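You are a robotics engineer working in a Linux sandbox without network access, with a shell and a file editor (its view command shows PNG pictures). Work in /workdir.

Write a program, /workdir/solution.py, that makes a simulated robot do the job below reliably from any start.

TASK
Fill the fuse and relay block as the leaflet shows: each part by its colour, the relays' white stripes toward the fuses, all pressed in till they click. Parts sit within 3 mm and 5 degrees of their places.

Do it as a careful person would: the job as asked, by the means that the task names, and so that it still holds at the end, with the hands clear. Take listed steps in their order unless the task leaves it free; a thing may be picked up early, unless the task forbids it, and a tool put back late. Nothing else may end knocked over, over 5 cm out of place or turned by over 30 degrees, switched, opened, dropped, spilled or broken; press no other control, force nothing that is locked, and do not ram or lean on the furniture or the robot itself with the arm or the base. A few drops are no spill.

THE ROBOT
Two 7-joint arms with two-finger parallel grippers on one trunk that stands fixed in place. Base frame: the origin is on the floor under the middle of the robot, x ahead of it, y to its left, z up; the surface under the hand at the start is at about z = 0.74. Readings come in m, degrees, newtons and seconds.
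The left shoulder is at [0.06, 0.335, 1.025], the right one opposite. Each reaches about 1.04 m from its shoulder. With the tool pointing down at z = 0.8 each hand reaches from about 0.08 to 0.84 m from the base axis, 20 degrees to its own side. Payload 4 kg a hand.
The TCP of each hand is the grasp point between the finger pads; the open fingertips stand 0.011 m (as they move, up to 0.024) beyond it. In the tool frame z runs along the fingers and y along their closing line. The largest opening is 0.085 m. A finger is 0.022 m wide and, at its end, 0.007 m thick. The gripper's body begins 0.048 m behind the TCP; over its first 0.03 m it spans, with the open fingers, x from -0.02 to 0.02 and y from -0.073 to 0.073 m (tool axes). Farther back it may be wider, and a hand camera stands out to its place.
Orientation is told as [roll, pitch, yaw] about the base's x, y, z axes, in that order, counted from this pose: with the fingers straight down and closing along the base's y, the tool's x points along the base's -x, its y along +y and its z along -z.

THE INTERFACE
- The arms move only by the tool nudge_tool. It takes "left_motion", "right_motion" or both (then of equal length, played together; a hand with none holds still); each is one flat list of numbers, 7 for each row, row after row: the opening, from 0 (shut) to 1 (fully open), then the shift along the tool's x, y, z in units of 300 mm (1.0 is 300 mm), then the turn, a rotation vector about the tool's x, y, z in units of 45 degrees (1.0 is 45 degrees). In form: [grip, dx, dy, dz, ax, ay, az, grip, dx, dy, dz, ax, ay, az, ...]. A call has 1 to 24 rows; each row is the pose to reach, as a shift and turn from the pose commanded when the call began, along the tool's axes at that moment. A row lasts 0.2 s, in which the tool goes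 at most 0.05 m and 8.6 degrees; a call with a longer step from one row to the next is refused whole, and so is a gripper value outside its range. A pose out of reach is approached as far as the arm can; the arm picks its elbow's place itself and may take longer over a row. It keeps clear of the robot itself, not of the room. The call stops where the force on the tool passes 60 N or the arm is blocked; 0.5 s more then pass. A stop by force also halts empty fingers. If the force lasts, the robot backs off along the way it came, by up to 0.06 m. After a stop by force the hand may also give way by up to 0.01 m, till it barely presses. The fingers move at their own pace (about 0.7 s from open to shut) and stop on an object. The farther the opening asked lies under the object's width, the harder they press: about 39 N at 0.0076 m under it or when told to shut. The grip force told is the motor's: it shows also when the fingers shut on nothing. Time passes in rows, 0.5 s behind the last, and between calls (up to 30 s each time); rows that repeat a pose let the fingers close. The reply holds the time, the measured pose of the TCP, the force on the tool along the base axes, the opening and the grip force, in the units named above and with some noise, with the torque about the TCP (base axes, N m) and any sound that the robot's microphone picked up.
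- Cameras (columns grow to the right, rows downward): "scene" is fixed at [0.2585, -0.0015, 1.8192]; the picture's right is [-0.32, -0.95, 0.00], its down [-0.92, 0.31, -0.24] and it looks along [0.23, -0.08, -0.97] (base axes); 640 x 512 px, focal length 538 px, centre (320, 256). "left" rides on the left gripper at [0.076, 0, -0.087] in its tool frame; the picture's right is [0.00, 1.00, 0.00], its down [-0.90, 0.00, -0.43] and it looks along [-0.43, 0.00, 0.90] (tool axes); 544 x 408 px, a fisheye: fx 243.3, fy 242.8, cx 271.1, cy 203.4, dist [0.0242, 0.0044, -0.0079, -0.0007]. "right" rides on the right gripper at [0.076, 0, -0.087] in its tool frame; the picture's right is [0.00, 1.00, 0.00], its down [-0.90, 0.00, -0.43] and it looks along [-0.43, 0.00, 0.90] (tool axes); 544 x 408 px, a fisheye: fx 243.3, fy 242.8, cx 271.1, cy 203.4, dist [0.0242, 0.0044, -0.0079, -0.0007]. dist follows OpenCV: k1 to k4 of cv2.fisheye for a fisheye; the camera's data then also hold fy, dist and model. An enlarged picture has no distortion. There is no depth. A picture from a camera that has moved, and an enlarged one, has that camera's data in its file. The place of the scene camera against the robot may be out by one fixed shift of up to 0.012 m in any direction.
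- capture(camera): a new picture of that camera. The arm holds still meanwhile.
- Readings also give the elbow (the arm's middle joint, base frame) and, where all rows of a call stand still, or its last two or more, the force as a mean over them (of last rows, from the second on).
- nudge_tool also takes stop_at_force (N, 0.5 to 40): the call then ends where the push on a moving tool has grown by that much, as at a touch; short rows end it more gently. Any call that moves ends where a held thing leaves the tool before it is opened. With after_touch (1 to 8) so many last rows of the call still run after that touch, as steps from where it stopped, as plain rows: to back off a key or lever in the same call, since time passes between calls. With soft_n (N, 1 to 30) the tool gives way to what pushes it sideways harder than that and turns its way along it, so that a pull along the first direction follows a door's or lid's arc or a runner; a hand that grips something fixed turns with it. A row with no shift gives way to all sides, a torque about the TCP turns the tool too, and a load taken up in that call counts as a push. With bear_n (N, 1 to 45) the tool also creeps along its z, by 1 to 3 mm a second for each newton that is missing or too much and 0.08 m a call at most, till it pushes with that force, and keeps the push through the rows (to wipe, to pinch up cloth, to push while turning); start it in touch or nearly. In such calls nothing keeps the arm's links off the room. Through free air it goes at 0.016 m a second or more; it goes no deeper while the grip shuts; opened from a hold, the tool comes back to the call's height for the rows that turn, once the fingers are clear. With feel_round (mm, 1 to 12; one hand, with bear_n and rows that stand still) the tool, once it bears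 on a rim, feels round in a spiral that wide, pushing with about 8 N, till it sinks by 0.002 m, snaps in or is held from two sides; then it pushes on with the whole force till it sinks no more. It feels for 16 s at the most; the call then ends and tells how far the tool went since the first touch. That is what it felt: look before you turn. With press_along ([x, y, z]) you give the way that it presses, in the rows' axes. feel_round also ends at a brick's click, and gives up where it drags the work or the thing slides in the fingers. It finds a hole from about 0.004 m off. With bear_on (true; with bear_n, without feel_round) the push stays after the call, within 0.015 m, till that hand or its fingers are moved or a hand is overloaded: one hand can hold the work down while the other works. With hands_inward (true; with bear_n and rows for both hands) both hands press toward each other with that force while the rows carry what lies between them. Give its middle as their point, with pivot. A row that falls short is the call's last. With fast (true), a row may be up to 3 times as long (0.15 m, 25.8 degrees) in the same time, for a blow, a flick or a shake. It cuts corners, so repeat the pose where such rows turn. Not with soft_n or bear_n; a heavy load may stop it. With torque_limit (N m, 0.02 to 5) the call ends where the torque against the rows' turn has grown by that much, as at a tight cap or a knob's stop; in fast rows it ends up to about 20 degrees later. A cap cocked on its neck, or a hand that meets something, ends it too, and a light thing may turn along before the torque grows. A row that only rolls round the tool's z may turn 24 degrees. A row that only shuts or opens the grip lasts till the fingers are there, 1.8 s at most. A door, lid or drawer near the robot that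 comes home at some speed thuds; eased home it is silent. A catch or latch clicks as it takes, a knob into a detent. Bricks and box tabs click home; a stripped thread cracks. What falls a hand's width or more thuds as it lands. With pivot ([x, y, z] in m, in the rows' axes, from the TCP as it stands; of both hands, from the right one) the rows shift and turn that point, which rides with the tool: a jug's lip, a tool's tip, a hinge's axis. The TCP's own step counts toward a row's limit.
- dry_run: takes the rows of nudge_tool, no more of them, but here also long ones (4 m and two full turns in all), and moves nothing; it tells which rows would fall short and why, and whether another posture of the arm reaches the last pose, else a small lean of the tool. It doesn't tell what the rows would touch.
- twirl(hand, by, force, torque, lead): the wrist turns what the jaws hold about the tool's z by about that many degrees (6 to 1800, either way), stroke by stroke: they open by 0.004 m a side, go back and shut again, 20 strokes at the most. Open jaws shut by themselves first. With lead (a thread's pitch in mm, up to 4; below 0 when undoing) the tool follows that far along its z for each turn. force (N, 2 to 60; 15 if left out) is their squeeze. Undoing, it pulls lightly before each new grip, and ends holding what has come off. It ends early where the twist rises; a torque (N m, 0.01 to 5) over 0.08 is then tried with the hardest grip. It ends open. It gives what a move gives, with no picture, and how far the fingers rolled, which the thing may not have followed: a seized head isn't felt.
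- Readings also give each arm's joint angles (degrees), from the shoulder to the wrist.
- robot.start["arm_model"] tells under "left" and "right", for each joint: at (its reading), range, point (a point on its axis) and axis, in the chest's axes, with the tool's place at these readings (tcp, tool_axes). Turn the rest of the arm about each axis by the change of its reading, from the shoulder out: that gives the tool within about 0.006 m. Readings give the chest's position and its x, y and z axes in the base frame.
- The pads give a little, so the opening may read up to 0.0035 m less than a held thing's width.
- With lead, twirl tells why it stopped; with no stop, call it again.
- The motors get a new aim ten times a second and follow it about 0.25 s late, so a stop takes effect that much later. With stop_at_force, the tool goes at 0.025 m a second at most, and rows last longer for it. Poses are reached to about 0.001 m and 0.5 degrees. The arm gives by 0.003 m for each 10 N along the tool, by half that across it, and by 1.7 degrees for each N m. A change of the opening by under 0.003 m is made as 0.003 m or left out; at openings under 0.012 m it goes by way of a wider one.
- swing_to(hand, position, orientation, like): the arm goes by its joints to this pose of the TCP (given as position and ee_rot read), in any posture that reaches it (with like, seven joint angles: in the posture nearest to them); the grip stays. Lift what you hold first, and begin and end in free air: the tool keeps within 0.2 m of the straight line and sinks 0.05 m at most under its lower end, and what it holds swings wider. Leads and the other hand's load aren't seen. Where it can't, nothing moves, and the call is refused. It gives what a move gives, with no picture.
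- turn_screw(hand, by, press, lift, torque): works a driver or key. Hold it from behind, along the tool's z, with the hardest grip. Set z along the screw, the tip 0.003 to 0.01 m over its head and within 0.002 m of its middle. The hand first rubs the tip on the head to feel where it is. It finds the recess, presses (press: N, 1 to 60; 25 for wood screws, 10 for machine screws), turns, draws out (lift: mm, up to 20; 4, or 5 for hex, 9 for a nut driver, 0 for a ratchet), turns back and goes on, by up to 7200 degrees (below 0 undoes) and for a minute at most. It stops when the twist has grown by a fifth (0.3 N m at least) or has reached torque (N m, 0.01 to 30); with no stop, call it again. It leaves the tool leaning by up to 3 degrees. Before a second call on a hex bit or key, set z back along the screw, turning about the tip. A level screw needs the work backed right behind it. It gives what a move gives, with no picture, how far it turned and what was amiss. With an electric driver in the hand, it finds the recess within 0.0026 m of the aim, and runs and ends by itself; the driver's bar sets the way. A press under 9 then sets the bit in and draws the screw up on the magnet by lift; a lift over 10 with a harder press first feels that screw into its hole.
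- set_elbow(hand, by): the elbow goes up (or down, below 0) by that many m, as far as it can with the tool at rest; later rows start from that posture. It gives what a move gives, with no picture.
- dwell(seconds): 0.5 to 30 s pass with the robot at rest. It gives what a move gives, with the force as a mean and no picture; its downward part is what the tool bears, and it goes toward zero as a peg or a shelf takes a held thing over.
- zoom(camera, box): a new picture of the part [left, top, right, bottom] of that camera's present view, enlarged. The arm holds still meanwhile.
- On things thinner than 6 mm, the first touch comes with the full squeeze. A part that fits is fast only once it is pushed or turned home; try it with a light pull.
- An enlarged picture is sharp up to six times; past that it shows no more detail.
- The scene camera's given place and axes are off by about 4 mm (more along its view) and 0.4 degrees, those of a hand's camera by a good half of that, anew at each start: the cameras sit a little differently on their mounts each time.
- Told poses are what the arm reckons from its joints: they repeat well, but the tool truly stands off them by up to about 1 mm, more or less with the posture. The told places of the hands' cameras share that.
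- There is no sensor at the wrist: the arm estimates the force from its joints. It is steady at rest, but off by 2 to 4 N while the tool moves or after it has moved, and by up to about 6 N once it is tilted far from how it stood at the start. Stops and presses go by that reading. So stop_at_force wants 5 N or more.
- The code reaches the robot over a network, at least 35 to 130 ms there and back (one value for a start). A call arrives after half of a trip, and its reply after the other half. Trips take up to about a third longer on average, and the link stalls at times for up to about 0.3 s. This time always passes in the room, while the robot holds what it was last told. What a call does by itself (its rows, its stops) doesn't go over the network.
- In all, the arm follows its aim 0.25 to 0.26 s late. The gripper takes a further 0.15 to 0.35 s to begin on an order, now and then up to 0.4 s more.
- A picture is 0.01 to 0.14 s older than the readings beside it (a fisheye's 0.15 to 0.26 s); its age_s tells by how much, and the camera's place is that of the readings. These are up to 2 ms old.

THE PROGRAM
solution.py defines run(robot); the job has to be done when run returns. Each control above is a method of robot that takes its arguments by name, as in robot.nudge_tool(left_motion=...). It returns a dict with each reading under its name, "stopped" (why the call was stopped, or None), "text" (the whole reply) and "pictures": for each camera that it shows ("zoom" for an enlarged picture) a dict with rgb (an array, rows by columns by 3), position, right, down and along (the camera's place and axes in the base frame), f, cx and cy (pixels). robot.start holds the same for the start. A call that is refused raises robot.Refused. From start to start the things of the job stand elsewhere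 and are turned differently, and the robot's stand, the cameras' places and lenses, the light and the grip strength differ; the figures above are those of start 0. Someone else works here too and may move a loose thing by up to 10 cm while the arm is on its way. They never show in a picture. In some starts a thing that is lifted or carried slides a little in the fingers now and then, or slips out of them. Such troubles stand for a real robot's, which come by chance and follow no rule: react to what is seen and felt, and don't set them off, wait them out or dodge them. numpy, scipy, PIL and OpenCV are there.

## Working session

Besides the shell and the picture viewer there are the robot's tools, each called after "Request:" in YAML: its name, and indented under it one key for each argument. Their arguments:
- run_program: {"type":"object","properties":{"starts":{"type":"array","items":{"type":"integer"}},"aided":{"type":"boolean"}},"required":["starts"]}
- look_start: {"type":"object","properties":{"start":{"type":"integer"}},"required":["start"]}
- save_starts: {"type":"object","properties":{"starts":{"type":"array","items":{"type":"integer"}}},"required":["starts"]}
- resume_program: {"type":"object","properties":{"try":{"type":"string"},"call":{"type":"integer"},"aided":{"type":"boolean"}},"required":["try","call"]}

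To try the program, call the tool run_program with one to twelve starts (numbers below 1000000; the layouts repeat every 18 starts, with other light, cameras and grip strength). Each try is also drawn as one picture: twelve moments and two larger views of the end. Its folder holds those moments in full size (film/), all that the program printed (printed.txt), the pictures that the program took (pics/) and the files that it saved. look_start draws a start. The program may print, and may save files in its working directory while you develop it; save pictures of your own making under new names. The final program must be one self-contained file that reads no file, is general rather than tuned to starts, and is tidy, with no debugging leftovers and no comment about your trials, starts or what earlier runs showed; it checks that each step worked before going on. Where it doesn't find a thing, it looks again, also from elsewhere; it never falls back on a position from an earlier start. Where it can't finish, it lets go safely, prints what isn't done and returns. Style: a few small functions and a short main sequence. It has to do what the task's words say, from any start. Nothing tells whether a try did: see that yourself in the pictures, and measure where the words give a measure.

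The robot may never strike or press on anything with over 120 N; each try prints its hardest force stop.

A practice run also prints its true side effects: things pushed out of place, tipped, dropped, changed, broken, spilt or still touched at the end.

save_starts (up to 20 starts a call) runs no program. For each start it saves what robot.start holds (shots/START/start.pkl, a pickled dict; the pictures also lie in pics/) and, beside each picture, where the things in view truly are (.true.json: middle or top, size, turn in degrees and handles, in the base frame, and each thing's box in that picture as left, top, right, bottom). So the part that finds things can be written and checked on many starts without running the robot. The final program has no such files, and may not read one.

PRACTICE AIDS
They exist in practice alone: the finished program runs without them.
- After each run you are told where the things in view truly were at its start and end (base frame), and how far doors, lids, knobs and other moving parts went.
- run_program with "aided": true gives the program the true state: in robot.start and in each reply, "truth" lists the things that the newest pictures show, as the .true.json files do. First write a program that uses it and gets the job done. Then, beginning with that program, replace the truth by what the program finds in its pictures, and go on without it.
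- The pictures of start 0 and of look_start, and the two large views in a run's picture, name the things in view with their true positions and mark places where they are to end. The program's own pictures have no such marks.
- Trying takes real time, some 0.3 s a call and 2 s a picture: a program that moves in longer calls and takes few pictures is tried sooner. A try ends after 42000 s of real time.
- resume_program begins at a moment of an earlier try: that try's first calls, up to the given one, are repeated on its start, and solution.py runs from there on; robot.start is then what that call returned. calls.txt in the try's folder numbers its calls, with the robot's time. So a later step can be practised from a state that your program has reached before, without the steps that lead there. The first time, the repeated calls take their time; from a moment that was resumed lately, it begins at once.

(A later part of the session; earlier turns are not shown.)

```bash
cd /workdir/dev; cat e_find.py
```

```text
# ---------------------------------------------------------------- finding things

FLAT = (0.01, 0.01, 1e-5, 0.001, 0.001, 5)
LYING = (0.005, 0.005, 0.0003, 1, 1, 10)
LEANING = (0.005, 0.005, 0.003, 10, 10, 10)
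IN_HAND = (0.004, 0.0007, 0.004, 1, 8, 1)
POSTURES = [(((0, 90, 180), 90, 10), LYING, 1), (((30, 55, 80, 100, 125, 150), 30, 20), LEANING, 0.92)]
FIXTURES = {'block': (BLOCK_TOP, range(0, 360, 5)), 'tray': (TRAY_TOP, range(0, 90, 5)), 'leaflet': (TABLE, range(-20, 21))}
PLAIN = (-0.07, 0.07), (-0.09, 0.1)
PAINTS = {  # ranges of the three values of View.colours
    'red': [((0.42, 2), (-0.28, 0.1), (-2, 2))],
    'pink': [((0.17, 0.55), (0.06, 0.35), (-2, 2))],
    'blue': [((-0.7, -0.1), (0.17, 0.8), (-2, 2))],
    'green': [((-1.2, -0.24), (-0.8, -0.14), (-2, 2))],
    'yellow': [((0.0, 0.24), (-2, -0.48), (-0.45, 2))],
    'orange': [((0.28, 0.7), (-1.5, -0.32), (-0.5, 2))],
    'brown': [((0.17, 0.4), (-0.34, -0.07), (-2, 0.05))],
    'tan': [((0.06, 0.2), (-0.4, -0.12), (-0.55, 2))],
    'brass': [((0.04, 0.3), (-0.9, -0.22), (-2, -0.05))],
    'black': [(*PLAIN, (-3, -0.45))],
    'grey': [(*PLAIN, (-0.5, 0.1))],
    'pad': [(*PLAIN, (-0.42, -0.03))],
    'white': [(*PLAIN, (0.03, 2))],
    'table': [(*PLAIN, (-0.5, 2))],
    'plain': [(*PLAIN, (-3, 2))],
}
PAINTS['label'] = PAINTS['steel'] = PAINTS['plain']
PAINTS['wires'] = PAINTS['red'] + PAINTS['yellow'] + PAINTS['brass'] + PAINTS['black']


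def likeness(colours, paint):
    """How well colours pass for a paint, from 0 to 1."""
    low, high = np.moveaxis(np.array(PAINTS[paint], np.float32), -1, 0)
    excess = np.maximum(low - colours[..., None, :], colours[..., None, :] - high) / np.float32([0.015, 0.015, 0.04])
    return expit(-excess.max(-1).min(-1))


def edge_field(image, faint):
    """Edges as vectors of twice their angle, so that either side may be the brighter."""
    dx, dy = (cv2.Sobel(image, cv2.CV_32F, *order, scale=1 / 4).reshape(*image.shape[:2], -1) for order in ((1, 0), (0, 1)))
    xx, yy, xy = (np.einsum('ijk,ijk->ij', a, b) for a, b in ((dx, dx), (dy, dy), (dx, dy)))
    return np.dstack([xx - yy, 2 * xy]) / (xx + yy + faint ** 2)[..., None]


def level_grid(centre, count, pixel):
    steps = (np.arange(count) - (count - 1) / 2) * pixel
    return centre + np.dstack([*np.meshgrid(steps, steps), np.zeros((count, count))])


def laid_flat(points, eye):
    """Where the lines of sight to some points meet the plane z = 0."""
    return eye[:2] + (points[..., :2] - eye[:2]) * eye[2] / np.maximum(eye[2] - points[..., 2:], 0.3 * eye[2])


def stencils(shape, poses, eye, count, pixel):
    """Draws a shape's paints and edges in many poses, as seen from `eye` and laid flat on a grid in the plane z = 0."""
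    canvas = np.zeros((len(poses), 2 * count, 2 * count, 4), np.uint8)
    heights = ((eye - poses[:, :3, 3]) * poses[:, :3, 2]).sum(1)
    outlines = [(16 * (2 * laid_flat(apply(poses, hull), eye) / pixel + count - 0.5)).round().astype(np.int32)
                for hull in shape.hulls]
    depths = [np.maximum(hull[:, 2].min() - heights, heights - hull[:, 2].max()) for hull in shape.hulls]
    inks = [tuple(255 * (paint == other) for other in shape.paints) for _, paint in shape.solids]
    for k, order in enumerate(np.argsort(depths, 0)[::-1].T):
        for solid in order:
            cv2.fillConvexPoly(canvas[k], cv2.convexHull(outlines[solid][k]), inks[solid], shift=4)
    sheet = cv2.resize(canvas.reshape(-1, 2 * count, 4), None, fx=0.5, fy=0.5, interpolation=cv2.INTER_AREA)
    sheet = sheet[..., :len(shape.paints)] / np.float32(255)
    return np.dstack([sheet, edge_field(sheet, 0.5)]).reshape(len(poses), -1)


def evidence(thing, view, grid, pixel, known):
    """What each point of a grid says for each of a thing's paints, and for an edge."""
    paints, colours, counts = SHAPES[thing.kind].paints, view.colours(grid), unexplained(view, grid, known)
    gains = [likeness(colours, thing.colour if paint == 'body' else paint) for paint in paints]
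    gains = [gain - max(0.4, (gain * counts).sum() / (counts.sum() + 1), paint == 'steel') for gain, paint in zip(gains, paints)]
    edges = edge_field(view.tones(grid), 0.1) * max(0.6, 0.0015 / pixel)
    return (np.dstack([*gains, edges]) * counts[..., None]).astype(np.float32)


def votes(thing, poses, views, centre, pixel, span=0, known=()):
    """Scores (mm²) of a thing in many poses, each shifted over the level by up to `span` grid steps."""
    shape, total = SHAPES[thing.kind], np.zeros((len(poses), 2 * span + 1, 2 * span + 1))
    for view in views:
        plane = pose(Rotation.align_vectors(Z if span else unit(view.eye - centre), Z)[0].as_matrix(), centre)
        local, eye = inverse(plane) @ poses, apply(inverse(plane), view.eye)
        count = 2 * int(min(np.abs(laid_flat(apply(local, shape.corners), eye)).max(), 3 * shape.radius) / pixel + 3)
        maps = evidence(thing, view, apply(plane, level_grid(np.zeros(3), count + 2 * span, pixel)), pixel, known)
        windows = np.lib.stride_tricks.sliding_window_view(maps, (count, count, maps.shape[2]))
        for batch in np.array_split(np.arange(len(poses)), min(len(poses), len(poses) * count ** 2 // 300000 + 1)):
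            drawn = stencils(shape, local[batch], eye, count, pixel)
            for k, row in enumerate(windows):
                total[batch, k] += drawn @ row.reshape(len(row), -1).T
    return total.reshape(len(poses), -1) * (1000 * pixel) ** 2 / len(views)


def unexplained(view, points, known):
    """Which points show in a view and neither before nor behind a known thing."""
    free = view.shows(points)
    behind = view.eye + 1.5 * (points[free] - view.eye)
    free[free] = ~hidden([solid for thing in known for solid in thing.solids(0.001)], behind, view.eye)
    return free


class Thing:
    def __init__(self, kind, colour, T=None):
        self.kind, self.colour, self.pose = kind, colour, T
        self.seated, self.held, self.misses = False, None, []

    def __str__(self):
        return f'{self.colour} {self.kind}'

    def solids(self, grown=0.0):
        return [placed((planes + [0, 0, 0, grown], paint), self.pose) for planes, paint in BODIES[self.kind]]


def rests(kind, levels, tilts=(0, 90, 180), rolls=90, step=10):
    """The ways in which a part may lie on these levels, about the origin."""
    corners, poses = SHAPES[kind].corners, []
    full = 360 if kind == 'relay' else 180
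    for tilt, level in itertools.product(tilts, levels):
        for roll in range(0, full, rolls) if tilt % 180 else (0,):
            R = turn(Y, tilt) @ turn(Z, roll)
            heights = {level - (corners @ R[2]).min()}
            if tilt == 0 and level > TABLE:
                heights.add(level + BODIES[kind][0][0][4, 3])
            poses += [pose(turn(Z, yaw) @ R, height * Z)
                      for height in heights for yaw in range(0, 360 if tilt % 180 else full, step)]
    return np.array(poses)


def guesses(thing, poses, views, seed, pixel, span, known=(), most=6):
    """The best few unlike poses of a thing near a place, with their scores."""
    poses = pose(place=seed * [1, 1, 0]) @ poses
    scores = votes(thing, poses, views, seed, pixel, span, known)
    shifts = level_grid(np.zeros(3), 2 * span + 1, pixel).reshape(-1, 3)[scores.argmax(1)]
    best = []
    for k in np.argsort(-scores.max(1)):
        T = shifted(poses[k], shifts[k])
        if all(np.trace(T[:3, :3].T @ other[:3, :3]) < 2.8 or abs(T[2, 3] - other[2, 3]) > 0.003 for _, other in best):
            best.append((scores[k].max(), T))
        if len(best) == most:
            break
    return best


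def views_of(views, place, most=4):
    """The best views of a place, no two from the same spot."""
    def margin(view):
        pixel = view.project(place)
        return min(pixel.min(), (view.size - pixel).min()) / view.scale(place)
    chosen = []
    for view in sorted(views, key=lambda view: -view.scale(place) * min(margin(view), 0.03) ** 2):
        if margin(view) > 0.005 and view.shows(place[None])[0] and all(np.linalg.norm(view.eye - other.eye) > 0.02 for other in chosen):
            chosen.append(view)
    return chosen[:most]


def mosaic(views, grid, share, known=()):
    """The mean over all views of some share of their colours, on a grid of points."""
    total, count = np.zeros(grid.shape[:2]), np.zeros(grid.shape[:2])
    for view in views:
        free = unexplained(view, grid, known)
        if free.any():
            total[free] += share(view.colours(grid[free][None])[0])
            count += free
    return total / np.maximum(count, 1)


def bench(height, pixel):
    x, y = np.meshgrid(np.arange(0.25, 1.0, pixel), np.arange(-0.64, 0.64, pixel))
    return np.dstack([x, y, np.full(x.shape, height)])


def peaks(share, grid, radius, most):
    """The places where a share stands out most over a patch of about that radius."""
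    pixels = radius / (grid[0, 1, 0] - grid[0, 0, 0])
    strength = cv2.GaussianBlur(share, (0, 0), pixels) - cv2.GaussianBlur(share, (0, 0), 2.5 * pixels)
    tops = np.flatnonzero((strength == cv2.dilate(strength, np.ones((2 * int(2 * pixels) + 1,) * 2))) & (strength > 0.01))
    return grid.reshape(-1, 3)[tops[np.argsort(-strength.flat[tops])[:most]]]


def find_table(views):
    """The planes that bound the table's top."""
    grid = bench(TABLE, 0.008)
    plain = mosaic(views, grid, lambda colours: likeness(colours, 'table')) > 0.5
    labels = cv2.connectedComponents(cv2.erode(plain.astype(np.uint8), np.ones((3, 3))))[1]
    sides = ConvexHull(grid[labels == np.bincount(labels[labels > 0]).argmax()][:, :2]).equations
    return np.column_stack([sides[:, :2], np.zeros(len(sides)), -sides[:, 2]])


def find_fixture(thing, views, table, known):
    """Finds the block, a tray or the leaflet; tells whether it did."""
    height, yaws = FIXTURES[thing.kind]
    if thing.kind == 'leaflet':
        seeds = apply(known[0].pose, np.array([[0.19, y, height - BLOCK_TOP] for y in (-0.025, 0.08, -0.13)]))
    else:
        grid = bench(height, 0.008)
        share = mosaic(views, grid, lambda colours: likeness(colours, thing.colour), known)
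        seeds = peaks(share * (outside(table, grid) < 0), grid, 0.056, 3)
    for seed in seeds:
        near = [view for view in views if view.shows(level_grid(seed, 7, 0.04)).sum() > 5]
        poses, finer = np.array([pose(turn(Z, yaw), height * Z) for yaw in yaws]), []
        for _, T in guesses(thing, poses, near, seed, 0.005, 20, known, most=2) if near else ():
            poses = np.array([pose(turn(Z, yaw) @ T[:3, :3], height * Z) for yaw in np.arange(-4, 4.1, 0.5)])
            finer += guesses(thing, poses, near, T[:3, 3], 0.002, 8, known, most=1)
        if finer:
            T = max(finer, key=lambda guess: guess[0])[1]
            T = fit(SHAPES[thing.kind], T, near, [0.003, 0.002, 0.002, 0.001, 0.001], FLAT)
            if agreement(SHAPES[thing.kind], T, near, 0.0015) > 0.45:
                thing.pose = T
                return True
    return False


def level_under(points, known):
    """The height of the table, tray or block under each point."""
    levels = np.full(points.shape[:-1], TABLE)
    for thing in known:
        if thing.kind in ('tray', 'block'):
            levels[outside(thing.solids()[0][0][:4], points) < 0] = thing.pose[2, 3]
    return levels


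def masks_at(place, known):
    """The known things that no part near a place can stand on."""
    on_block = level_under(place[None], known)[0] > TRAY_TOP + 0.01 and place[2] > BLOCK_TOP
    return [thing for thing in known if thing.kind != 'tray' and not (on_block and thing.kind == 'block')]


def lookalikes(kind, T):
    """Poses in which a part's body fills the same place."""
    turns = {'relay': [turn(Z, roll) for roll in (90, 180, 270)], 'cartridge': [turn(X, 180)]}
    return np.array([T] + [T @ pose(R) for R in turns.get(kind, ())])


def sharpen(part, starts, views, known, slack, axes=np.eye(3), doubt=0):
    """Fits a part from some starting poses; gives its score, agreement and pose.

    A lookalike is taken only if it scores better by `doubt`."""
    shape = SHAPES[part.kind]
    poses = np.array([lookalikes(part.kind, fit(shape, T, views, [0.002, 0.0012, 0.0008], slack, axes)) for T in starts])
    scores = votes(part, poses.reshape(-1, 4, 4), views, starts[0][:3, 3], 0.0007, known=known).reshape(len(starts), -1)
    scores[:, 1:] -= doubt
    T = fit(shape, poses.reshape(-1, 4, 4)[scores.argmax()], views, [0.0008, 0.0005, 0.0004, 0.0003], slack, axes)
    return scores.max(), agreement(shape, T, views, 0.0008), T


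def locate(part, views, seed, known, span=0.016):
    """A part's score, agreement and pose near a place: lying, standing or, failing that, leaning."""
    levels = np.unique(level_under(level_grid(seed, 3, span), known))
    known, found = masks_at(seed, known), [(0, 0, None)]
    for ways, slack, credit in POSTURES:
        starts = guesses(part, rests(part.kind, levels, *ways), views, seed, 0.002, int(span / 0.002), known)
        if starts[0][0] > 80:
            score, edges, T = sharpen(part, [T for _, T in starts], views, known, slack)
            found.append((credit * score, edges, T))
        if not 0.2 < found[-1][1] < 0.75:
            break
    return max(found, key=lambda guess: guess[0])


def merit(guess):
    """How good a guess is: nothing, unless both the colours and the outline fit."""
    score, edges, _ = guess
    return score * edges if score > 130 and edges > 0.45 else 0


def rivals(part):
    """The sorts of parts that may be taken for this one, with its own."""
    colours = ('black', 'grey') if part.colour in ('black', 'grey') else (part.colour,)
    return sorted({(kind, colour) for kind in PLAN for colour in PLAN[kind] if colour in colours})


def seeds_of(colour, views, table, known, most):
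    """Places that show a part's colour or, for one with none, anything that is neither table nor tray."""
    def shares(paints, grid, masks):
        return mosaic(views, grid, lambda colours: sum(likeness(colours, paint) for paint in paints), masks)
    paints = {'white': ['white', 'red', 'yellow'], 'black': ['brass'], 'grey': ['brass']}.get(colour, [colour])
    grid, others = bench(TABLE + 0.014, 0.003), [thing for thing in known if thing.kind != 'tray']
    if colour in ('black', 'grey'):
        share = np.where(level_under(grid, known) > TABLE, shares(['plain'], grid, others),
                         mosaic(views, grid, lambda colours: 1 - likeness(colours, 'table'), known))
    else:
        share = shares(paints, grid, others)
    seeds = peaks(share * (outside(table, grid) < -0.01), grid, 0.009, most + 4 * (colour in ('black', 'grey')))
    grid = bench(BLOCK_TOP + 0.01, 0.003)
    share = shares(paints, grid, [thing for thing in others if thing.kind != 'block'])
    return [*seeds, *peaks(share * (level_under(grid, known) > TRAY_TOP + 0.01), grid, 0.009, 2)]


def find_parts(parts, views, table, known):
    """Gives a pose to each of these parts that shows in the views."""
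    for colours in ('brown', 'blue', 'green', 'pink', 'orange', 'yellow', 'red', 'white', 'black grey'):
        group, sightings = [part for part in parts if part.colour in colours.split()], []
        for seed in seeds_of(group[0].colour, views, table, known, len(group) + 2) if group else ():
            near = views_of(views, seed)
            found = {sort: locate(Thing(*sort), near, seed, known) for sort in {(part.kind, part.colour) for part in group} if near}
            if any(merit(guess) for guess in found.values()):
                sightings.append((max(found.values(), key=merit), [found[part.kind, part.colour] for part in group]))
        taken, distinct = [thing.pose[:3, 3] for thing in known if thing.kind in PLAN], []
        for (_, _, T), row in sorted(sightings, key=lambda sighting: -merit(sighting[0])):
            if all(np.linalg.norm(T[:3, 3] - other) > 0.014 for other in taken):
                taken.append(T[:3, 3])
                distinct.append(row)
        merits = np.reshape([[merit(guess) for guess in row] for row in distinct], (len(distinct), len(group)))
        for row, column in zip(*linear_sum_assignment(merits, maximize=True)):
            if merits[row, column]:
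                group[column].pose = distinct[row][column][2]
                known = known + [group[column]]


def calibrate(arm, views, block):
    """Finds how the camera truly sits on the hand, from the block seen with the hand turned several ways."""
    shape, marks = SHAPES['block'], []
    for view in views:
        if view.shows(apply(block.pose, shape.points)).mean() > 0.25:
            T = guesses(block, pose(block.pose[:3, :3], BLOCK_TOP * Z)[None], [view], block.pose[:3, 3], 0.0015, 7)[0][1]
            T = fit(shape, T, [view], [0.0015, 0.001, 0.001, 0.0006, 0.0004, 0.0004], (0.005,) * 3 + (1,) * 3)
            points = shape.points[view.shows(apply(T, shape.points))][::5]
            if agreement(shape, T, [view]) > 0.5:
                marks.append((view, points, view.project(apply(T, points)), view.scale(apply(T, points))[:, None]))

    def misses(x):
        T, errors = block.pose @ motion(np.array([*x[6:8], 0, 0, 0, x[8]])), [x / spread / 3]
        for view, points, pixels, scale in marks:
            view.adjust(motion(x))
            errors.append(1000 * ((view.project(apply(T, points)) - pixels) / scale).ravel())
        return np.concatenate(errors)
    spread = np.array([0.003] * 3 + [0.3] * 3 + [0.01, 0.01, 1])
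    x = least_squares(misses, np.zeros(9), x_scale=spread, loss='soft_l1', f_scale=0.3).x
    arm.mount, arm.white = motion(x), np.median([view.white for view in views], 0)
    for view in views:
        view.adjust(arm.mount, arm.white)
    return len(marks)
```

```bash
cd /workdir/dev; cat f_plan.py z_debug.py ed.py L.sh stats.py entry.py
```

```text
# ---------------------------------------------------------------- planning grasps

SPREAD = 0.002
LEEWAY = 0.0025
REGRASP = 6.0
SEAT_HEIGHTS = {'relay': 0.0135, 'blade': 0.011, 'cartridge': 0.0035, 'plug': 0.013}
PIN_GRIPS = {'relay': 0.011, 'blade': 0.012, 'cartridge': 0.0}
STABLE = {'relay': [(0, 0), (90, 0), (90, 90), (90, 180), (90, 270)], 'blade': [(90, 90), (90, 270)],
          'cartridge': [(0, 0), (90, 0), (90, 90), (90, 180), (90, 270)], 'plug': [(90, 90), (90, 270)]}
TRUNK = box((-200, 170), 450, (0, 1100))


class Grasps:
    """Ways to hold a part: the tool's poses in the part's frame, the widths held and a cost for a poor hold."""

    def __init__(self, poses, widths, flaws):
        self.poses, self.widths, self.flaws = np.array(poses), np.array(widths), np.array(flaws)
        turns = self.poses[:, :3, :3].reshape(-1, 9).round(4) + 0
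        _, self.samples, self.sample_of = np.unique(turns, axis=0, return_index=True, return_inverse=True)


def overlap(kind, grasp, width):
    """The area (mm²) on which a pad meets a part's body, and how far (mm) its middle lies off the body's."""
    half = BODIES[kind][0][0][1::2, 3].copy()
    closing = np.abs(grasp[:3, 1]).argmax()
    steps = [np.linspace(-0.95, 0.95, 20) * h if k != closing else [0] for k, h in enumerate(half)]
    face = np.stack(np.meshgrid(*steps), -1).reshape(-1, 3)
    x, _, z = apply(inverse(grasp), face).T
    held = face[(np.abs(x) < 0.011) & (z < tip_reach(width)) & (z > tip_reach(width) - 0.0375)]
    return len(held) * 1e4 * half.prod() / half[closing], 1000 * np.linalg.norm(held.sum(0) * [1, 1, 0.3]) / max(len(held), 1)


@functools.cache
def grasps_of(kind):
    half, found = BODIES[kind][0][0][1::2, 3], []
    for closing, angle in itertools.product(range(3 if kind in PIN_GRIPS else 2), np.arange(0, 360, 7.5)):
        pins = PIN_GRIPS[kind] if closing == 2 else 0
        width, y = 2 * half[closing] + pins, np.eye(3)[closing]
        z = turn(y, angle) @ np.roll(y, 1)
        x, sides = np.cross(y, z), np.delete(np.eye(3), closing, 0)
        tips = [np.append(np.sign(z @ side + 1e-6) * (half @ side - 0.011 * abs(x @ side) - depths), 0)
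                for side in sides for depths in [np.array([-7, -3, 1.2, 3.5, 6.5, 9.5, 13, 17]) / 1000]]
        for tip in itertools.product(*tips):
            grasp = pose(np.column_stack([x, y, z]), tip @ sides - tip_reach(width) * z - pins / 2 * y)
            area, off = overlap(kind, grasp, width)
            if area > 30 and apply(inverse(grasp), SHAPES[kind].corners)[:, 2].min() > -0.033:
                flaw = 100 / area + off / 8 + 400 * pins
                found += [(grasp, width, flaw), (grasp @ pose(turn(Z, 180)), width, flaw)]
    return Grasps(*zip(*found))


def grasp_costs(grasps, places, arm, obstacles, rough=False):
    """The cost of each grasp with the part in each place; infinite where the hand collides or cannot reach.

    With `rough`, one grasp stands for all that are turned alike when the obstacles are checked."""
    samples = places[:, None] @ grasps.poses[grasps.samples]
    slope, skew = -samples[..., 2, 2], np.abs(samples[..., 2, 1])
    usable = (slope > 0.33) & (skew < 0.75) & (samples[..., 1, 3] * arm.side > -0.3)
    strain = np.full(usable.shape, np.inf, np.float32)
    strain[usable] = arm.chain.strain(samples[usable], 0.12) + (1 - slope + skew)[usable]
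    if rough:
        usable = np.isfinite(strain)
        strain[usable] += np.where(clearance(hand_solids(0.04), samples[usable], obstacles) > 0.005, 0, np.inf)
    costs = strain[:, grasps.sample_of]
    heights, height_of = np.unique(places[:, 2].round(5) + 0, axis=0, return_inverse=True)
    for width in np.unique(grasps.widths):
        hand, same = hand_solids(width, SPREAD), np.flatnonzero(grasps.widths == width)
        corners = np.column_stack([Shape(hand, 1).corners, np.ones(8 * len(hand))])
        gaps = np.float32([(height @ grasps.poses[same] @ corners.T).min(1) - TABLE for height in heights])[height_of]
        if not rough:
            k, j = np.nonzero(np.isfinite(costs[:, same]) & (gaps > 0))
            gaps[k, j] = np.minimum(gaps[k, j], clearance(hand, places[k] @ grasps.poses[same[j]], obstacles))
        costs[:, same] += np.where(gaps > 0.0004, 0.0006 / gaps.clip(0.0004, 0.006), np.inf)
    return costs


def seats_of(kind, number, block_pose):
    place = (*np.divide(SOCKETS[kind][number], 1000), SEAT_HEIGHTS[kind])
    return np.array([block_pose @ pose(turn(Z, yaw), place) for yaw in ((0,) if kind == 'relay' else (0, 180))])


def staging_places(kind, things, table):
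    """Poses in which a part can be set down on free spots of the table, to be taken anew."""
    solids, places = [solid for thing in things for solid in thing.solids()], []
    for y in (-0.3, -0.15, 0, 0.15, 0.3):
        spots = np.array([(x, y + dy, TABLE + 0.002) for x in np.arange(0.35, 0.56, 0.02) for dy in (-0.05, -0.025, 0, 0.025, 0.05)])
        room = np.min([outside(planes, spots) for planes in [planes for planes, _ in solids]], 0)
        room = np.minimum(room, -outside(table, spots) - 0.01)
        best = (room.clip(0, 0.07) - 0.1 * np.abs(spots[:, 0] - 0.42) - 0.05 * np.abs(spots[:, 1] - y)).argmax()
        for (tilt, roll), yaw in itertools.product(STABLE[kind] if room[best] > 0.036 else (), range(0, 360, 30)):
            R = turn(Z, yaw) @ turn(Y, tilt) @ turn(Z, roll)
            places.append(pose(R, (*spots[best, :2], TABLE - (SHAPES[kind].corners @ R[2]).min())))
    return np.array(places).reshape(-1, 4, 4)


def solids_of(things):
    return [TRUNK] + [solid for thing in things for solid in thing.solids()]


def single(grasp, width):
    return Grasps([grasp], [width], [0])


class Planner:
    """Works out how a part gets to its seat: at once, or set down and taken anew once or twice on the way."""

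    def __init__(self, part, seats, arms, things, table):
        self.part, self.seats, self.arms, self.things, self.table = part, seats, arms, things, table
        self.grasps, self.obstacles = grasps_of(part.kind), solids_of(things)
        self.places, self.rests = seats, np.zeros(len(seats))
        self.puts = list(self.costs(seats) + self.grasps.flaws + 2 * (1 + (seats[0] @ self.grasps.poses)[:, 2, 2]))

    def costs(self, places, rough=False):
        return np.stack([grasp_costs(self.grasps, places, arm, self.obstacles, rough) for arm in self.arms], 1)

    def onward(self):
        """For each arm and grasp, the cost of the best way on to the seat."""
        return functools.reduce(np.minimum, (put + rest for put, rest in zip(self.puts, self.rests)))

    def add_stops(self):
        if len(self.places) == len(self.seats):
            stops = staging_places(self.part.kind, self.things, self.table)
            for first in range(0, len(stops), 30):
                self.puts += list(self.costs(stops[first:first + 30], rough=True).astype(np.float16))
            self.places = np.concatenate([self.seats, stops])
            for _ in range(2):
                onward = self.onward() + self.grasps.flaws + REGRASP
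                self.rests = np.append(self.rests[:len(self.seats)], [(put + onward).min() for put in self.puts[len(self.seats):]])

    def first_step(self):
        """The arm, grasp and width to take the part with and the place to carry it to, or None."""
        take = self.costs(self.part.pose[None])[0] + self.grasps.flaws
        for missed in self.part.misses:
            take += 5 * (np.einsum('nij,ij->n', self.part.pose[:3, :3] @ self.grasps.poses[:, :3, :3], missed) > 2.75)
        if np.isfinite(take).any() and (take + self.onward()).min() > REGRASP + 4:
            self.add_stops()
        total = take + self.onward()
        arm, grasp = np.unravel_index(total.argmin(), total.shape)
        place = self.places[np.argmin([put[arm, grasp] for put in self.puts] + self.rests)]
        if np.isfinite(total.min()):
            return self.arms[arm], self.grasps.poses[grasp], self.grasps.widths[grasp], place

    def place_for(self, arm, grasp, width):
        """Where to carry the part to as it is held now, or None."""
        for _ in range(2):
            total = self.rests + grasp_costs(single(grasp, width), pose(place=LEEWAY * Z) @ self.places, arm, self.obstacles)[:, 0]
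            if np.isfinite(total.min()):
                return self.places[total.argmin()]
            self.add_stops()

    def drag(self):
        """The arm, its pose and the shift to drag a part by its top to where it can be taken, or None."""
        T, body = self.part.pose, BODIES[self.part.kind]
        top = T[:3, 3] + Z * (body[0][0][1::2, 3] @ np.abs(T[2, :3]))
        tools = [upright(yaw, top, tilt) for yaw in range(0, 360, 15) for tilt in (0, 15, 30, -15, -30)]
        tools = np.array([shifted(G, 0.011 * np.sign(G[2, 0].round(3)) * G[:3, 0] - tip_reach(0) * G[:3, 2]) for G in tools])
        touches, best = Grasps(inverse(T) @ tools, np.zeros(len(tools)), np.zeros(len(tools))), (np.inf, None)
        tight = min(clearance(body, T[None], self.obstacles)[0], 0) - 0.0007
        for length, heading in itertools.product((0.015, 0.03, 0.05, 0.08), range(0, 360, 20)):
            shift = length * turn(Z, heading) @ X
            path = line(T, shifted(T, shift), 6)
            levels = level_under(path[:, :3, 3], self.things)
            if (clearance(body, path, self.obstacles).min() > tight and np.ptp(levels) == 0
                    and outside(self.table, path[-1, :3, 3]) < -0.04):
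                holds = np.array([grasp_costs(touches, path, arm, self.obstacles).max(0) for arm in self.arms])
                cost = holds.min() + (self.costs(path[-1:]) + self.grasps.flaws).min() + 30 * length
                arm, touch = np.unravel_index(holds.argmin(), holds.shape)
                if cost < best[0]:
                    best = cost, (self.arms[arm], tools[touch], shift)
        return best[1]


import pickle as _pickle, builtins as _b, time as _time
np.set_printoptions(precision=3, suppress=True, linewidth=250)
_N = [0]
def log(*a):
    with open('log.txt', 'a') as f: _b.print(*a, file=f)
def print(*a):
    log('!!', *a); _b.print(*a)
def shown(g): return (np.asarray(g[0]) * 1e3).round(1), np.asarray(g[1]).round(1)
def keep(tag, part, views, T, T0, **more):
    _N[0] += 1; log('   #%d' % _N[0])
    with open('shots.pkl', 'ab') as f:
        _pickle.dump(dict(n=_N[0], tag=tag, kind=part.kind, colour=part.colour, T=T, T0=T0, views=[dict(
            rgb=cv2.imencode('.jpg', np.clip(np.exp(v.image * 1e-4) - 24.5, 0, 255).astype('uint8'), [1, 97])[1], pose=v.pose, f=v.f, centre=v.centre, white=v.white, blockers=v.blockers) for v in views], **more), f)
def packed(views): return [dict(rgb=cv2.imencode('.jpg', np.clip(np.exp(v.image * 1e-4) - 24.5, 0, 255).astype('uint8'), [1, 97])[1], pose=v.pose, f=v.f, centre=v.centre, white=v.white, blockers=v.blockers) for v in views]
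_S = [0]; _TRUTH = [None]
def dump(place, views):
    _S[0] += 1
    _pickle.dump(dict(views=packed(views), table=place.table, truth=_TRUTH[0], things=[(t.kind, t.colour, t.pose, t.seated) for t in place.fixtures + place.parts]), open('survey%d.pkl' % _S[0], 'wb'))
def heard(arm, reply):
    if reply.get('truth'): _TRUTH[0] = reply['truth']
    if 'zoom' in reply.get('pictures', {}) and not hasattr(arm, 'told'): arm.told = log('zoomkeys', list(reply))
    if reply.get('heard') and reply['heard'] != 'snap': log('HEARD', reply['heard'])
    elif reply.get('heard') and 'zoom' in reply.get('pictures', {}): log('HEARD in zoom', reply['heard'])
def truly(arm, T):
    t = _TRUTH[0] or []
    t = t['things'] if isinstance(t, dict) else t
    t = [x for x in t if np.linalg.norm(np.array(x.get('centre', [0, 0, 0]))[:2] - T[:2, 3]) < 0.015]
    return 'true %s %s %s' % (((t[0]['centre'] - T[:3, 3]) * 1e3).round(1), t[0]['yaw'], t[0].get('tilt')) if t else ''
def usage():
    import resource; r = resource.getrusage(0); return '%dMB %ds' % (r.ru_maxrss // 1000, r.ru_utime + r.ru_stime)
def sub(f,a,b):
    s=open(f).read(); assert s.count(a)==1,(f,a,s.count(a)); open(f,'w').write(s.replace(a,b))
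def between(f,a,b,new):
    s=open(f).read(); i=s.index(a); j=s.index(b,i) if b else len(s); open(f,'w').write(s[:i]+new+s[j:])
# L.sh run start pattern before after
f=$(ls -d /workdir/runs/$(printf %03d $1)_start$2)/log.txt
awk '/^   #/{printf "%s", $1; next} {printf "\n%s", $0}' $f | sed 's/  */ /g; s/\[ /[/g; s/ \]/]/g; s/-0\. /0 /g; s/-0\.\]/0]/g; s/\. / /g; s/\.\]/]/g; s/\([ []-\?\)0\./\1./g; s/stopped in row \([0-9]*\) ([a-z]* hand): /S\1 /' | grep -m${6:-100} -B${4:-0} -A${5:-0} -E "$3" | cut -c1-${W:-170}
import sys,glob,re,numpy as np,collections
run=int(sys.argv[1])
for d in sorted(glob.glob(f'/workdir/runs/{run:03d}_*')):
    L=open(d+'/log.txt').read().split('\n'); c=collections.Counter(l.split()[0] for l in L if l.strip())
    tilt=[int(l.split()[-1]) for l in L if l.startswith(' home') and 'true' in l]
    print(d.split('start')[1],*(f'{k}:{c[k]}' for k in ('survey','drag','down','in','feel','press','travel','route','!!')),'tilts',sorted(tilt)[-4:],[l for l in L if l.startswith('END')])
import sys,glob,re,numpy as np
np.set_printoptions(precision=1,suppress=True,linewidth=200)
def vecs(l): return [np.array(v.replace(',',' ').split(),float) for v in re.findall(r'\[([^\]]*)\]',l)]
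for d in sorted(glob.glob(f'/workdir/runs/{int(sys.argv[1]):03d}_*')):
    rows={}; noclick=0
    for l in open(d+'/log.txt'):
        w=l.split()
        if w and w[0].isdigit(): arm=w[4]; tilt=vecs(l)[0][1]; done=False
        if l.startswith(' block'): blk=vecs(l)[0]; ag=float(w[1])
        if l.startswith(' bear 2') and not done and vecs(l)[0][2]<7.5: done=True; rows.setdefault((arm,bool(tilt>12)),[]).append([*blk,*vecs(l)[0][:2],ag*10])
    for k,v in sorted(rows.items()): v=np.array(v); print(d[-2:],k[0][0],'tilted' if k[1] else 'plumb ',len(v),'blk',v[:,:3].mean(0),'entry',v[:,3:5].mean(0),'sd',v[:,3:5].std(0),'ag',v[:,5].mean().round(1))
```

```bash
cd /workdir/dev; cat g_work.py
```

```text
# ---------------------------------------------------------------- the workplace

CRUISE = 0.9
HOVER = 0.045
ENTERED = 0.0083
STATIONS = np.array([(0.48, 0.5), (0.68, 0.42), (0.52, 0.35), (0.68, 0.27), (0.45, 0.2), (0.65, 0.13), (0.5, 0.06), (0.6, -0.01)])


class Trouble(Exception):
    """A step did not work."""


class Workplace:
    """The arms and all that is known of the things on the table."""

    def __init__(self, robot):
        self.arms = [Arm(robot, 'left'), Arm(robot, 'right')]
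        self.block = Thing('block', 'black')
        self.fixtures = [self.block, Thing('tray', 'tan'), Thing('tray', 'tan'), Thing('leaflet', 'white')]
        self.parts = [Thing(kind, colour) for kind in PLAN for colour in PLAN[kind]]
        self.table, self.filled, self.surveys, self.in_doubt, self.refused = None, set(), 0, True, robot.Refused

    def known(self, but=None):
        return [thing for thing in self.fixtures + self.parts if thing.pose is not None and thing is not but]

    def planner(self, part, number):
        return Planner(part, seats_of(part.kind, number, self.block.pose), self.arms, self.known(part), self.table)


def safe_path(place, arm, goal, load):
    """A path that rises, crosses over everything and comes down on the goal."""
    obstacles, hand = solids_of(place.known()), hand_solids(max(arm.width, arm.opening)) + load
    found = []
    for height in (CRUISE, CRUISE + 0.07):
        ends = [shifted(T, max(0, height - T[2, 3]) * Z) for T in (arm.pose, goal)]
        inward = [np.minimum(T[:3, 3], [0.56, 1, 2]) for T in ends]
        for via in ([], inward, None, [(0.48, 0.2 * arm.side, height + 0.03)]):
            across = arm.route(*ends, via)
            angles, costs = arm.chain.postures(across[::20])
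            room = clearance(hand, across[::20], obstacles, 0.02).min()
            strained = np.isinf(costs.min(1)[2:]).mean()
            found.append((room < 0.004, strained, -room, np.concatenate([line(arm.pose, ends[0]), across, line(ends[1], goal)])))
            if room > 0.015 and not strained:
                return found[-1][-1]
    tight, _, _, path = min(found, key=lambda way: way[:3])
    log('route', [(round(w[1], 2), round(-w[2], 3)) for w in found])
    if tight:
        raise Trouble('no free way')
    return path


def travel(place, arm, goal, load=()):
    """Takes a hand through free air to a pose, with the other hand out of the way."""
    for other in place.arms:
        if other is not arm and not other.at(other.home, 0.05, 180) and goal is not arm.home:
            travel(place, other, other.home)
    if np.isinf(arm.chain.strain(goal[None], 0)[0]):
        raise Trouble('out of reach')
    for attempt in range(4):
        if arm.at(goal) or load and not arm.holds():
            return
        if attempt == 2 and arm.pose[2, 3] > CRUISE - 0.01:
            arm.swing(shifted(goal, max(0, CRUISE + 0.06 - goal[2, 3]) * Z))
        stopped = arm.move(goal, pace=0.02) if arm.at(goal, 0.03, 12) else arm.follow(safe_path(place, arm, goal, list(load)))
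        if stopped or not arm.at(goal):
            log('travel', str(stopped)[:70], arm.pose[:3, 3], *shown(gap(arm.pose, goal)), arm.angles, arm.chain.posture(goal).round())
    if not arm.at(goal):
        raise Trouble('the arm does not get there')


def tour(place, arm):
    """Pictures of the table from stations on an arm's side, which lie a little elsewhere each time."""
    views = []
    arm.grip(WIDEST)
    for x, y in STATIONS + np.array([(0, 0), (-0.04, 0.03), (-0.02, -0.04)][place.surveys % 3]):
        station = upright(-90 * arm.side, (x, y * arm.side, 1.0))
        if np.isfinite(arm.chain.strain(station[None], 0)[0]):
            travel(place, arm, station)
            views += [arm.look(np.array([ahead, (y + 0.05) * arm.side, TABLE]), 0.13) for ahead in (0.4, 0.6, 0.8)]
    return views


def circle_block(place, arm):
    """Pictures of the block with the hand turned well to either side."""
    views, middle = [], apply(place.block.pose, np.array([0, -0.024, 0]))
    for yaw, back, aside in ((-170, 0.03, 0.08), (-20, 0.1, 0.02)):
        wanted = upright(yaw * arm.side, middle + [-back, aside * arm.side, 0.16])
        nearer = line(wanted, upright(yaw * arm.side, (0.45, 0.25 * arm.side, wanted[2, 3])), 20)
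        travel(place, arm, nearer[(arm.chain.strain(nearer, 0) + np.linspace(0, 4, 20)).argmin()])
        views += [arm.look(middle + y * Y, 0.11) for y in (-0.07, 0.07)]
    return views


def find_block(place, seen):
    """Finds the table and the block in each arm's views, and sets both cameras right by the block."""
    block = Thing('block', 'black')
    place.table = find_table(seen[0] + seen[1])
    if not find_fixture(block, seen[0] + seen[1], place.table, []):
        raise Trouble('the block is not found')
    place.block.pose = block.pose
    find_fixture(place.fixtures[-1], seen[0] + seen[1], place.table, [block])
    for arm, own in zip(place.arms[::-1], seen[::-1]):
        own += circle_block(place, arm)
        log('calibrated', calibrate(arm, own, block), arm.mount[:3, 3], Rotation.from_matrix(arm.mount[:3, :3]).as_rotvec(degrees=True))
    place.block.pose = fit(SHAPES['block'], block.pose, seen[0] + seen[1], [0.002, 0.001, 0.001, 0.0005], FLAT)


def survey(place):
    """Looks the whole table over and finds all that is not yet in its seat."""
    seen = [tour(place, arm) for arm in place.arms]
    place.surveys += 1
    if any(arm.white is None for arm in place.arms):
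        find_block(place, seen)
    views, loose = seen[0] + seen[1], [part for part in place.parts if not part.seated]
    for number, fixture in enumerate(place.fixtures[1:], 1):
        find_fixture(fixture, views, place.table, [thing for thing in place.fixtures[:number] if thing.pose is not None])
    for part in loose:
        part.pose = None
    find_parts(loose, views, place.table, place.known())
    place.in_doubt = False
    log('survey', 'missing', [str(t) for t in place.fixtures + place.parts if t.pose is None], usage(), place.block.pose[:3, 3] * 1000, np.degrees(place.block.pose[1, 0]).round(2))
    dump(place, views)


def confirm(place, part, views):
    """Sets a loose part's pose right from close pictures; tells whether it is still about there."""
    known, seed = place.known(part), part.pose[:3, 3]
    level = np.abs(part.pose[2, :3]).max() > np.cos(np.radians(3))
    guess = sharpen(part, [part.pose], views, masks_at(seed, known), LYING if level else LEANING, doubt=12)
    if guess[1] < 0.75 or not merit(guess):
        others = {sort: locate(Thing(*sort), views, seed, known) for sort in rivals(part)}
        sort = max(others, key=lambda sort: merit(others[sort]))
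        if merit(others[sort]) > 1.1 * merit(guess):
            guess = others[sort] if sort == (part.kind, part.colour) else (0, 0, None)
    log(' seen', part, round(guess[0]), round(guess[1], 2), *(() if guess[2] is None else shown(gap(part.pose, guess[2]))))
    keep('seen', part, views, guess[2], part.pose)
    if merit(guess):
        part.pose = guess[2]
    return merit(guess) > 0


# ---------------------------------------------------------------- handling a part

def inspect(place, arm, part, tool):
    """Brings the hand over a part and checks on the way down where it truly is."""
    views = []
    for height in (HOVER + 0.05, HOVER):
        travel(place, arm, shifted(tool, height * Z))
        views.append(arm.look(part.pose[:3, 3], 0.038))
    if not confirm(place, part, views):
        raise Trouble(f'the {part} is gone')


def take(place, arm, part, grasp, width):
    """Picks a part up; tells whether it did, or whether the part lay otherwise than planned."""
    before, obstacles = part.pose, solids_of(place.known(part))
    room = clearance(hand_solids(width, SPREAD + 0.003), (before @ grasp)[None], obstacles)[0]
    arm.grip(width + 2 * SPREAD + np.clip(0.004 + 2 * room, 0.0005, 0.006))
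    inspect(place, arm, part, before @ grasp)
    tool, (shift, twist) = part.pose @ grasp, gap(before, part.pose)
    if np.linalg.norm(shift) > 0.008 or np.linalg.norm(twist) > 10 or np.isinf(
            grasp_costs(single(grasp, width), shifted(part.pose, 0.0007 * Z)[None], arm, obstacles)[0, 0]):
        return False
    arm.move(shifted(tool, 0.03 * Z), pace=0.015)
    arm.settle(shifted(tool, 0.03 * Z))
    stopped = arm.move(tool, pace=0.005, stop_at_force=10)
    log(' down', bool(stopped), *shown(gap(tool, arm.pose)), arm.force, arm.width)
    if arm.pose[2, 3] < tool[2, 3] + 0.0025:
        arm.grip(0)
    if not -0.005 < arm.width - width < 0.003 or arm.opening:
        log(' width', arm.width, width)
        part.misses.append(tool[:3, :3])
        let_go(arm, max(width, arm.width))
        raise Trouble(f'no hold on the {part}')
    part.held, part.pose = inverse(arm.pose) @ part.pose, None
    arm.rise(HOVER, pace=0.01)
    return True


def let_go(arm, width):
    arm.grip(width + 2 * SPREAD + 0.001)
    arm.rise(HOVER, pace=0.01)


def check_hold(place, arm, part):
    """Finds how a part now sits between the fingers, where it may have slid or turned."""
    if not arm.holds():
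        raise Trouble(f'the {part} slipped out')
    T, axes = arm.pose @ part.held, arm.pose[:3, :3]
    views = [arm.look(T[:3, 3], 0.036)]
    views[0].blockers.append(block_mask(place))
    guess = sharpen(part, [T], views, (), IN_HAND, axes, doubt=12)
    if guess[1] < 0.75:
        steps = np.arange(-0.012, 0.0121, 0.002)
        poses = np.array([pose(turn(axes[:, 1], angle) @ T[:3, :3], T[:3, 3] + axes @ [x, 0, z])
                          for angle in range(-30, 31, 10) for x in steps for z in steps])
        scores = votes(part, poses, views, T[:3, 3], 0.001)[:, 0]
        other = sharpen(part, poses[np.argsort(-scores)[:12]], views, (), IN_HAND, axes, doubt=12)
        guess = other if merit(other) > 1.05 * merit(guess) else guess
    log(' held', round(guess[0]), round(guess[1], 2), *shown([v @ axes for v in gap(T, guess[2])]), arm.width)
    keep('held', part, views, guess[2], T, tool=arm.pose)
    if guess[1] < 0.45:
        raise Trouble(f'the {part} does not show in the fingers')
    part.held = inverse(arm.pose) @ guess[2]


def carry(place, arm, part, number, target):
    """Carries a held part to just over a place that suits the way it is held; gives that place."""
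    width = arm.width + 0.001
    for _ in range(4):
        load = [placed(solid, part.held) for solid in BODIES[part.kind]]
        travel(place, arm, shifted(target @ inverse(part.held), (HOVER - 0.01) * Z), load)
        check_hold(place, arm, part)
        grasp, obstacles = inverse(part.held), solids_of(place.known())
        if arm.at(target @ grasp, 0.06, 25) and np.isfinite(
                grasp_costs(single(grasp, width), shifted(target, LEEWAY * Z)[None], arm, obstacles)[0, 0]):
            return target
        target = place.planner(part, number).place_for(arm, grasp, width)
        log(' new target', None if target is None else target[:3, 3])
        if target is None:
            break
    raise Trouble(f'the {part} sits badly in the fingers')


def set_down(arm, part, target):
    tool = target @ inverse(part.held)
    arm.settle(shifted(tool, 0.012 * Z))
    stopped = arm.move(shifted(tool, -0.0005 * Z), pace=0.003, stop_at_force=7)
    log(' set', bool(stopped), *shown(gap(tool, arm.pose)), arm.force)
    part.pose, part.held, part.misses = target, None, []
    let_go(arm, arm.width + 0.003)


def block_mask(place):
    return placed(box(85, (-169, 121), (-45, -0.5)), place.block.pose)


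def refined_seat(place, arm, part, seat):
    """The seat as the camera sees it from where the hand is now."""
    view = arm.look(seat[:3, 3], 0.07)
    view.blockers += [placed(solid, arm.pose @ part.held) for solid in BODIES[part.kind]]
    view.blockers += [solid for other in place.parts if other.seated for solid in other.solids(0.001)]
    T = fit(SHAPES['block'], place.block.pose, [view], [0.001, 0.001, 0.0005, 0.0003], (0.0005,) * 3 + (0.02, 0.02, 0.2))
    better = T @ inverse(place.block.pose) @ seat
    log(' block', round(agreement(SHAPES['block'], T, [view]), 2), *shown(gap(seat, better)))
    return better if agreement(SHAPES['block'], T, [view]) > 0.4 else seat


def insert(place, arm, part, seat):
    """Leads a held part into its socket, pushes it in as far as the fingers can and lets go; tells whether it clicked."""
    aim, clicks = refined_seat(place, arm, part, seat), arm.clicks

    def above(height):
        return shifted(aim @ inverse(part.held), height * Z)

    def entered():
        return arm.clicks > clicks or arm.pose[2, 3] < above(ENTERED)[2, 3]

    def state():
        return *shown(gap(aim, arm.pose @ part.held)), arm.force, arm.clicks - clicks  # DEBUG
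    for attempt in range(3):
        arm.settle(above(0.016))
        check_hold(place, arm, part)
        arm.settle(above(0.015))
        arm.move(above(0.007), pace=0.003)
        log(' in', *state())
        if attempt and not entered():
            arm.bear(12, rows=3, feel_round=3)
            log(' feel', *state())
        for force in (20, 35):
            if arm.clicks == clicks and arm.holds() and (force == 20 or entered()):
                arm.bear(force)
                log(' bear', force, *state())
        ease(arm)
        if arm.clicks == clicks:
            check_hold(place, arm, part)
        if entered():
            part.pose, part.held, part.misses = seat, None, []
            let_go(arm, arm.width + 0.001)
            return arm.clicks > clicks
        arm.rise(0.008)
    raise Trouble(f'the {part} does not find its socket')


def ease(arm):
    """Takes the push off, so that the hand does not jump when the fingers open."""
    for _ in range(2):
        if arm.force[2] > 6:
            arm.play([((arm.force - 3 * Z) * [0.0001, 0.0001, 0.00022], np.zeros(3))] * 2)


def press(place, arm, part):
    """Presses a part that stands in its socket home with the fingertips; tells whether it clicked."""
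    width = 0.025 if part.kind == 'plug' else 0
    top = part.pose[:3, 3] + Z * (BODIES[part.kind][0][0][5, 3] + tip_reach(width))
    tools = np.array([pose(part.pose[:3, :3], top) @ upright(yaw, (0, 0, 0), tilt) for yaw in (90, 270) for tilt in (0, 8, -8)])
    costs = np.array([grasp_costs(Grasps(inverse(part.pose) @ tools, [width] * 6, [0] * 6), part.pose[None], each,
                                  solids_of(place.known(part)))[0] + (each is not arm) for each in place.arms])
    best, tool = np.unravel_index(costs.argmin(), costs.shape)
    arm, tool = place.arms[best], tools[tool]
    arm.grip(width)
    travel(place, arm, shifted(tool, HOVER * Z))
    arm.settle(shifted(tool, 0.028 * Z))
    clicks = arm.clicks
    arm.move(shifted(tool, -0.003 * Z), pace=0.005, stop_at_force=8)
    log(' touch', *shown(gap(tool, arm.pose)), arm.force)
    arm.bear(45)
    log(' press', *shown(gap(tool, arm.pose)), arm.force, arm.clicks - clicks)
    if arm.clicks == clicks:
        arm.play([(-0.001 * k * Z, np.zeros(3)) for k in (1, 2, 3, 3, 3)])
        log(' more', *shown(gap(tool, arm.pose)), arm.force, arm.clicks - clicks)
    arm.rise(HOVER + 0.01)
    return arm, arm.clicks > clicks


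def stands_home(place, arm, part):
    """Whether a part shows in its seat, the right way round."""
    view = arm.look(part.pose[:3, 3], 0.036)
    view.blockers.append(block_mask(place))
    score, edges, T = sharpen(part, [part.pose], [view], (), (0.001, 0.001, 0.004, 2, 2, 2), doubt=12)
    shift, twist = gap(part.pose, T)
    log(' home', round(score), round(edges, 2), *shown((shift, twist)), truly(arm, part.pose))
    keep('home', part, [view], T, part.pose)
    return edges > 0.45 and np.linalg.norm(shift) < 0.002 and np.linalg.norm(twist) < 4


def advance(place, part, number, arm, grasp, width, target):
    """Takes a part one step on its way: to its seat, or to a spot where it can be taken better."""
    log(f"{max(a.reply['time'] for a in place.arms):.0f} {part} {number} {arm.name} {'xyz'[np.abs(grasp[:3, 1]).argmax()]}",
        [round(np.degrees(np.arccos(-(T @ grasp)[2, 2]))) for T in (part.pose, target)], part.pose[:3, 3], target[:3, 3])
    if not take(place, arm, part, grasp, width):
        return
    target = carry(place, arm, part, number, target)
    if target[2, 3] < BLOCK_TOP:
        set_down(arm, part, target)
        return
    clicked = insert(place, arm, part, target)
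    if not clicked:
        arm, clicked = press(place, arm, part)
    if not (stands_home(place, arm, part) or clicked):
        raise Trouble(f'the {part} is not home')
    part.seated = True
    place.filled.add((part.kind, number))


def drag(place, part, arm, tool, shift):
    """Draws a part that cannot be taken where it lies into the open, with the fingertips on its top."""
    before = part.pose
    log('drag', part, shift)
    arm.grip(0.05)
    inspect(place, arm, part, tool)
    if np.linalg.norm(gap(before, part.pose)[0]) < 0.005:
        tool = shifted(tool, gap(before, part.pose)[0])
        arm.grip(0)
        arm.settle(shifted(tool, 0.015 * Z))
        arm.move(shifted(tool, -0.004 * Z), pace=0.003, stop_at_force=5)
        arm.bear(6, shift, rows=int(np.linalg.norm(shift) / 0.004) + 3)
        arm.rise(HOVER)
        part.pose = shifted(part.pose, shift)
        arm.grip(0.05)
        inspect(place, arm, part, shifted(tool, shift))


def put_away(place, arm, part):
    """Sets a held part down gently on a free spot, however it sits in the fingers."""
    spots = staging_places(part.kind, place.known(), place.table)[:, :3, 3]
    tools = np.array([pose(turn(Z, yaw) @ arm.pose[:3, :3], spot + (HOVER + 0.03) * Z)
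                      for spot in np.unique(spots * [1, 1, 0], axis=0) + TABLE * Z for yaw in range(0, 360, 20)])
    load = [placed(solid, part.held) for solid in BODIES[part.kind]]
    room = clearance(hand_solids(arm.width) + load, pose(place=-HOVER * Z) @ tools, solids_of(place.known()))
    travel(place, arm, tools[(arm.chain.strain(tools, 0.1) - 1000 * room).argmin()], load)
    arm.move(shifted(arm.pose, -(HOVER + 0.02) * Z), pace=0.005, stop_at_force=7)
    part.held = None
    let_go(arm, arm.width + 0.006)


def work_on(place, kind):
    """Does the next possible step for the empty sockets of one kind."""
    stuck = []
    for number, colour in enumerate(PLAN[kind]):
        for part in sorted(place.parts, key=lambda part: len(part.misses)):
            if (kind, number) not in place.filled and (part.kind, part.colour, part.seated) == (kind, colour, False):
                if part.pose is None:
                    raise Trouble(f'the {part} is not found')
                stuck.append(place.planner(part, number))
                step = stuck[-1].first_step()
                if step:
                    return advance(place, part, number, *step)
    for planner in stuck:
        way = planner.drag()
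        if way:
            return drag(place, planner.part, *way)
    raise Trouble(f'no way to take a {kind}')


def empty_hands(place):
    for part in place.parts:
        for arm in place.arms:
            if part.held is not None and arm.holds():
                put_away(place, arm, part)
        part.held = None


def fill(place, kind):
    """Fills all sockets of one kind. Where a step goes wrong, the table is looked over anew."""
    troubles = 0
    for _ in range(6 * len(PLAN[kind]) + 10):
        if all((kind, number) in place.filled for number in range(len(PLAN[kind]))) or troubles > 9:
            return
        try:
            if place.in_doubt:
                empty_hands(place)
                survey(place)
            work_on(place, kind)
        except (Trouble, place.refused) as trouble:
            print(trouble)
            place.in_doubt, troubles = True, troubles + 1


def run(robot):
    place = Workplace(robot)
    for kind in PLAN:
        fill(place, kind)
    try:
        empty_hands(place)
        for arm in place.arms:
            travel(place, arm, arm.home)
    except (Trouble, robot.Refused) as trouble:
        print(trouble)
    for kind in PLAN:
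        for number, colour in enumerate(PLAN[kind]):
            if (kind, number) not in place.filled:
                print(f'Not done: the {colour} {kind} in socket {number + 1} of its row.')
    log('END', len(place.filled), max(a.reply['time'] for a in place.arms), usage())
```

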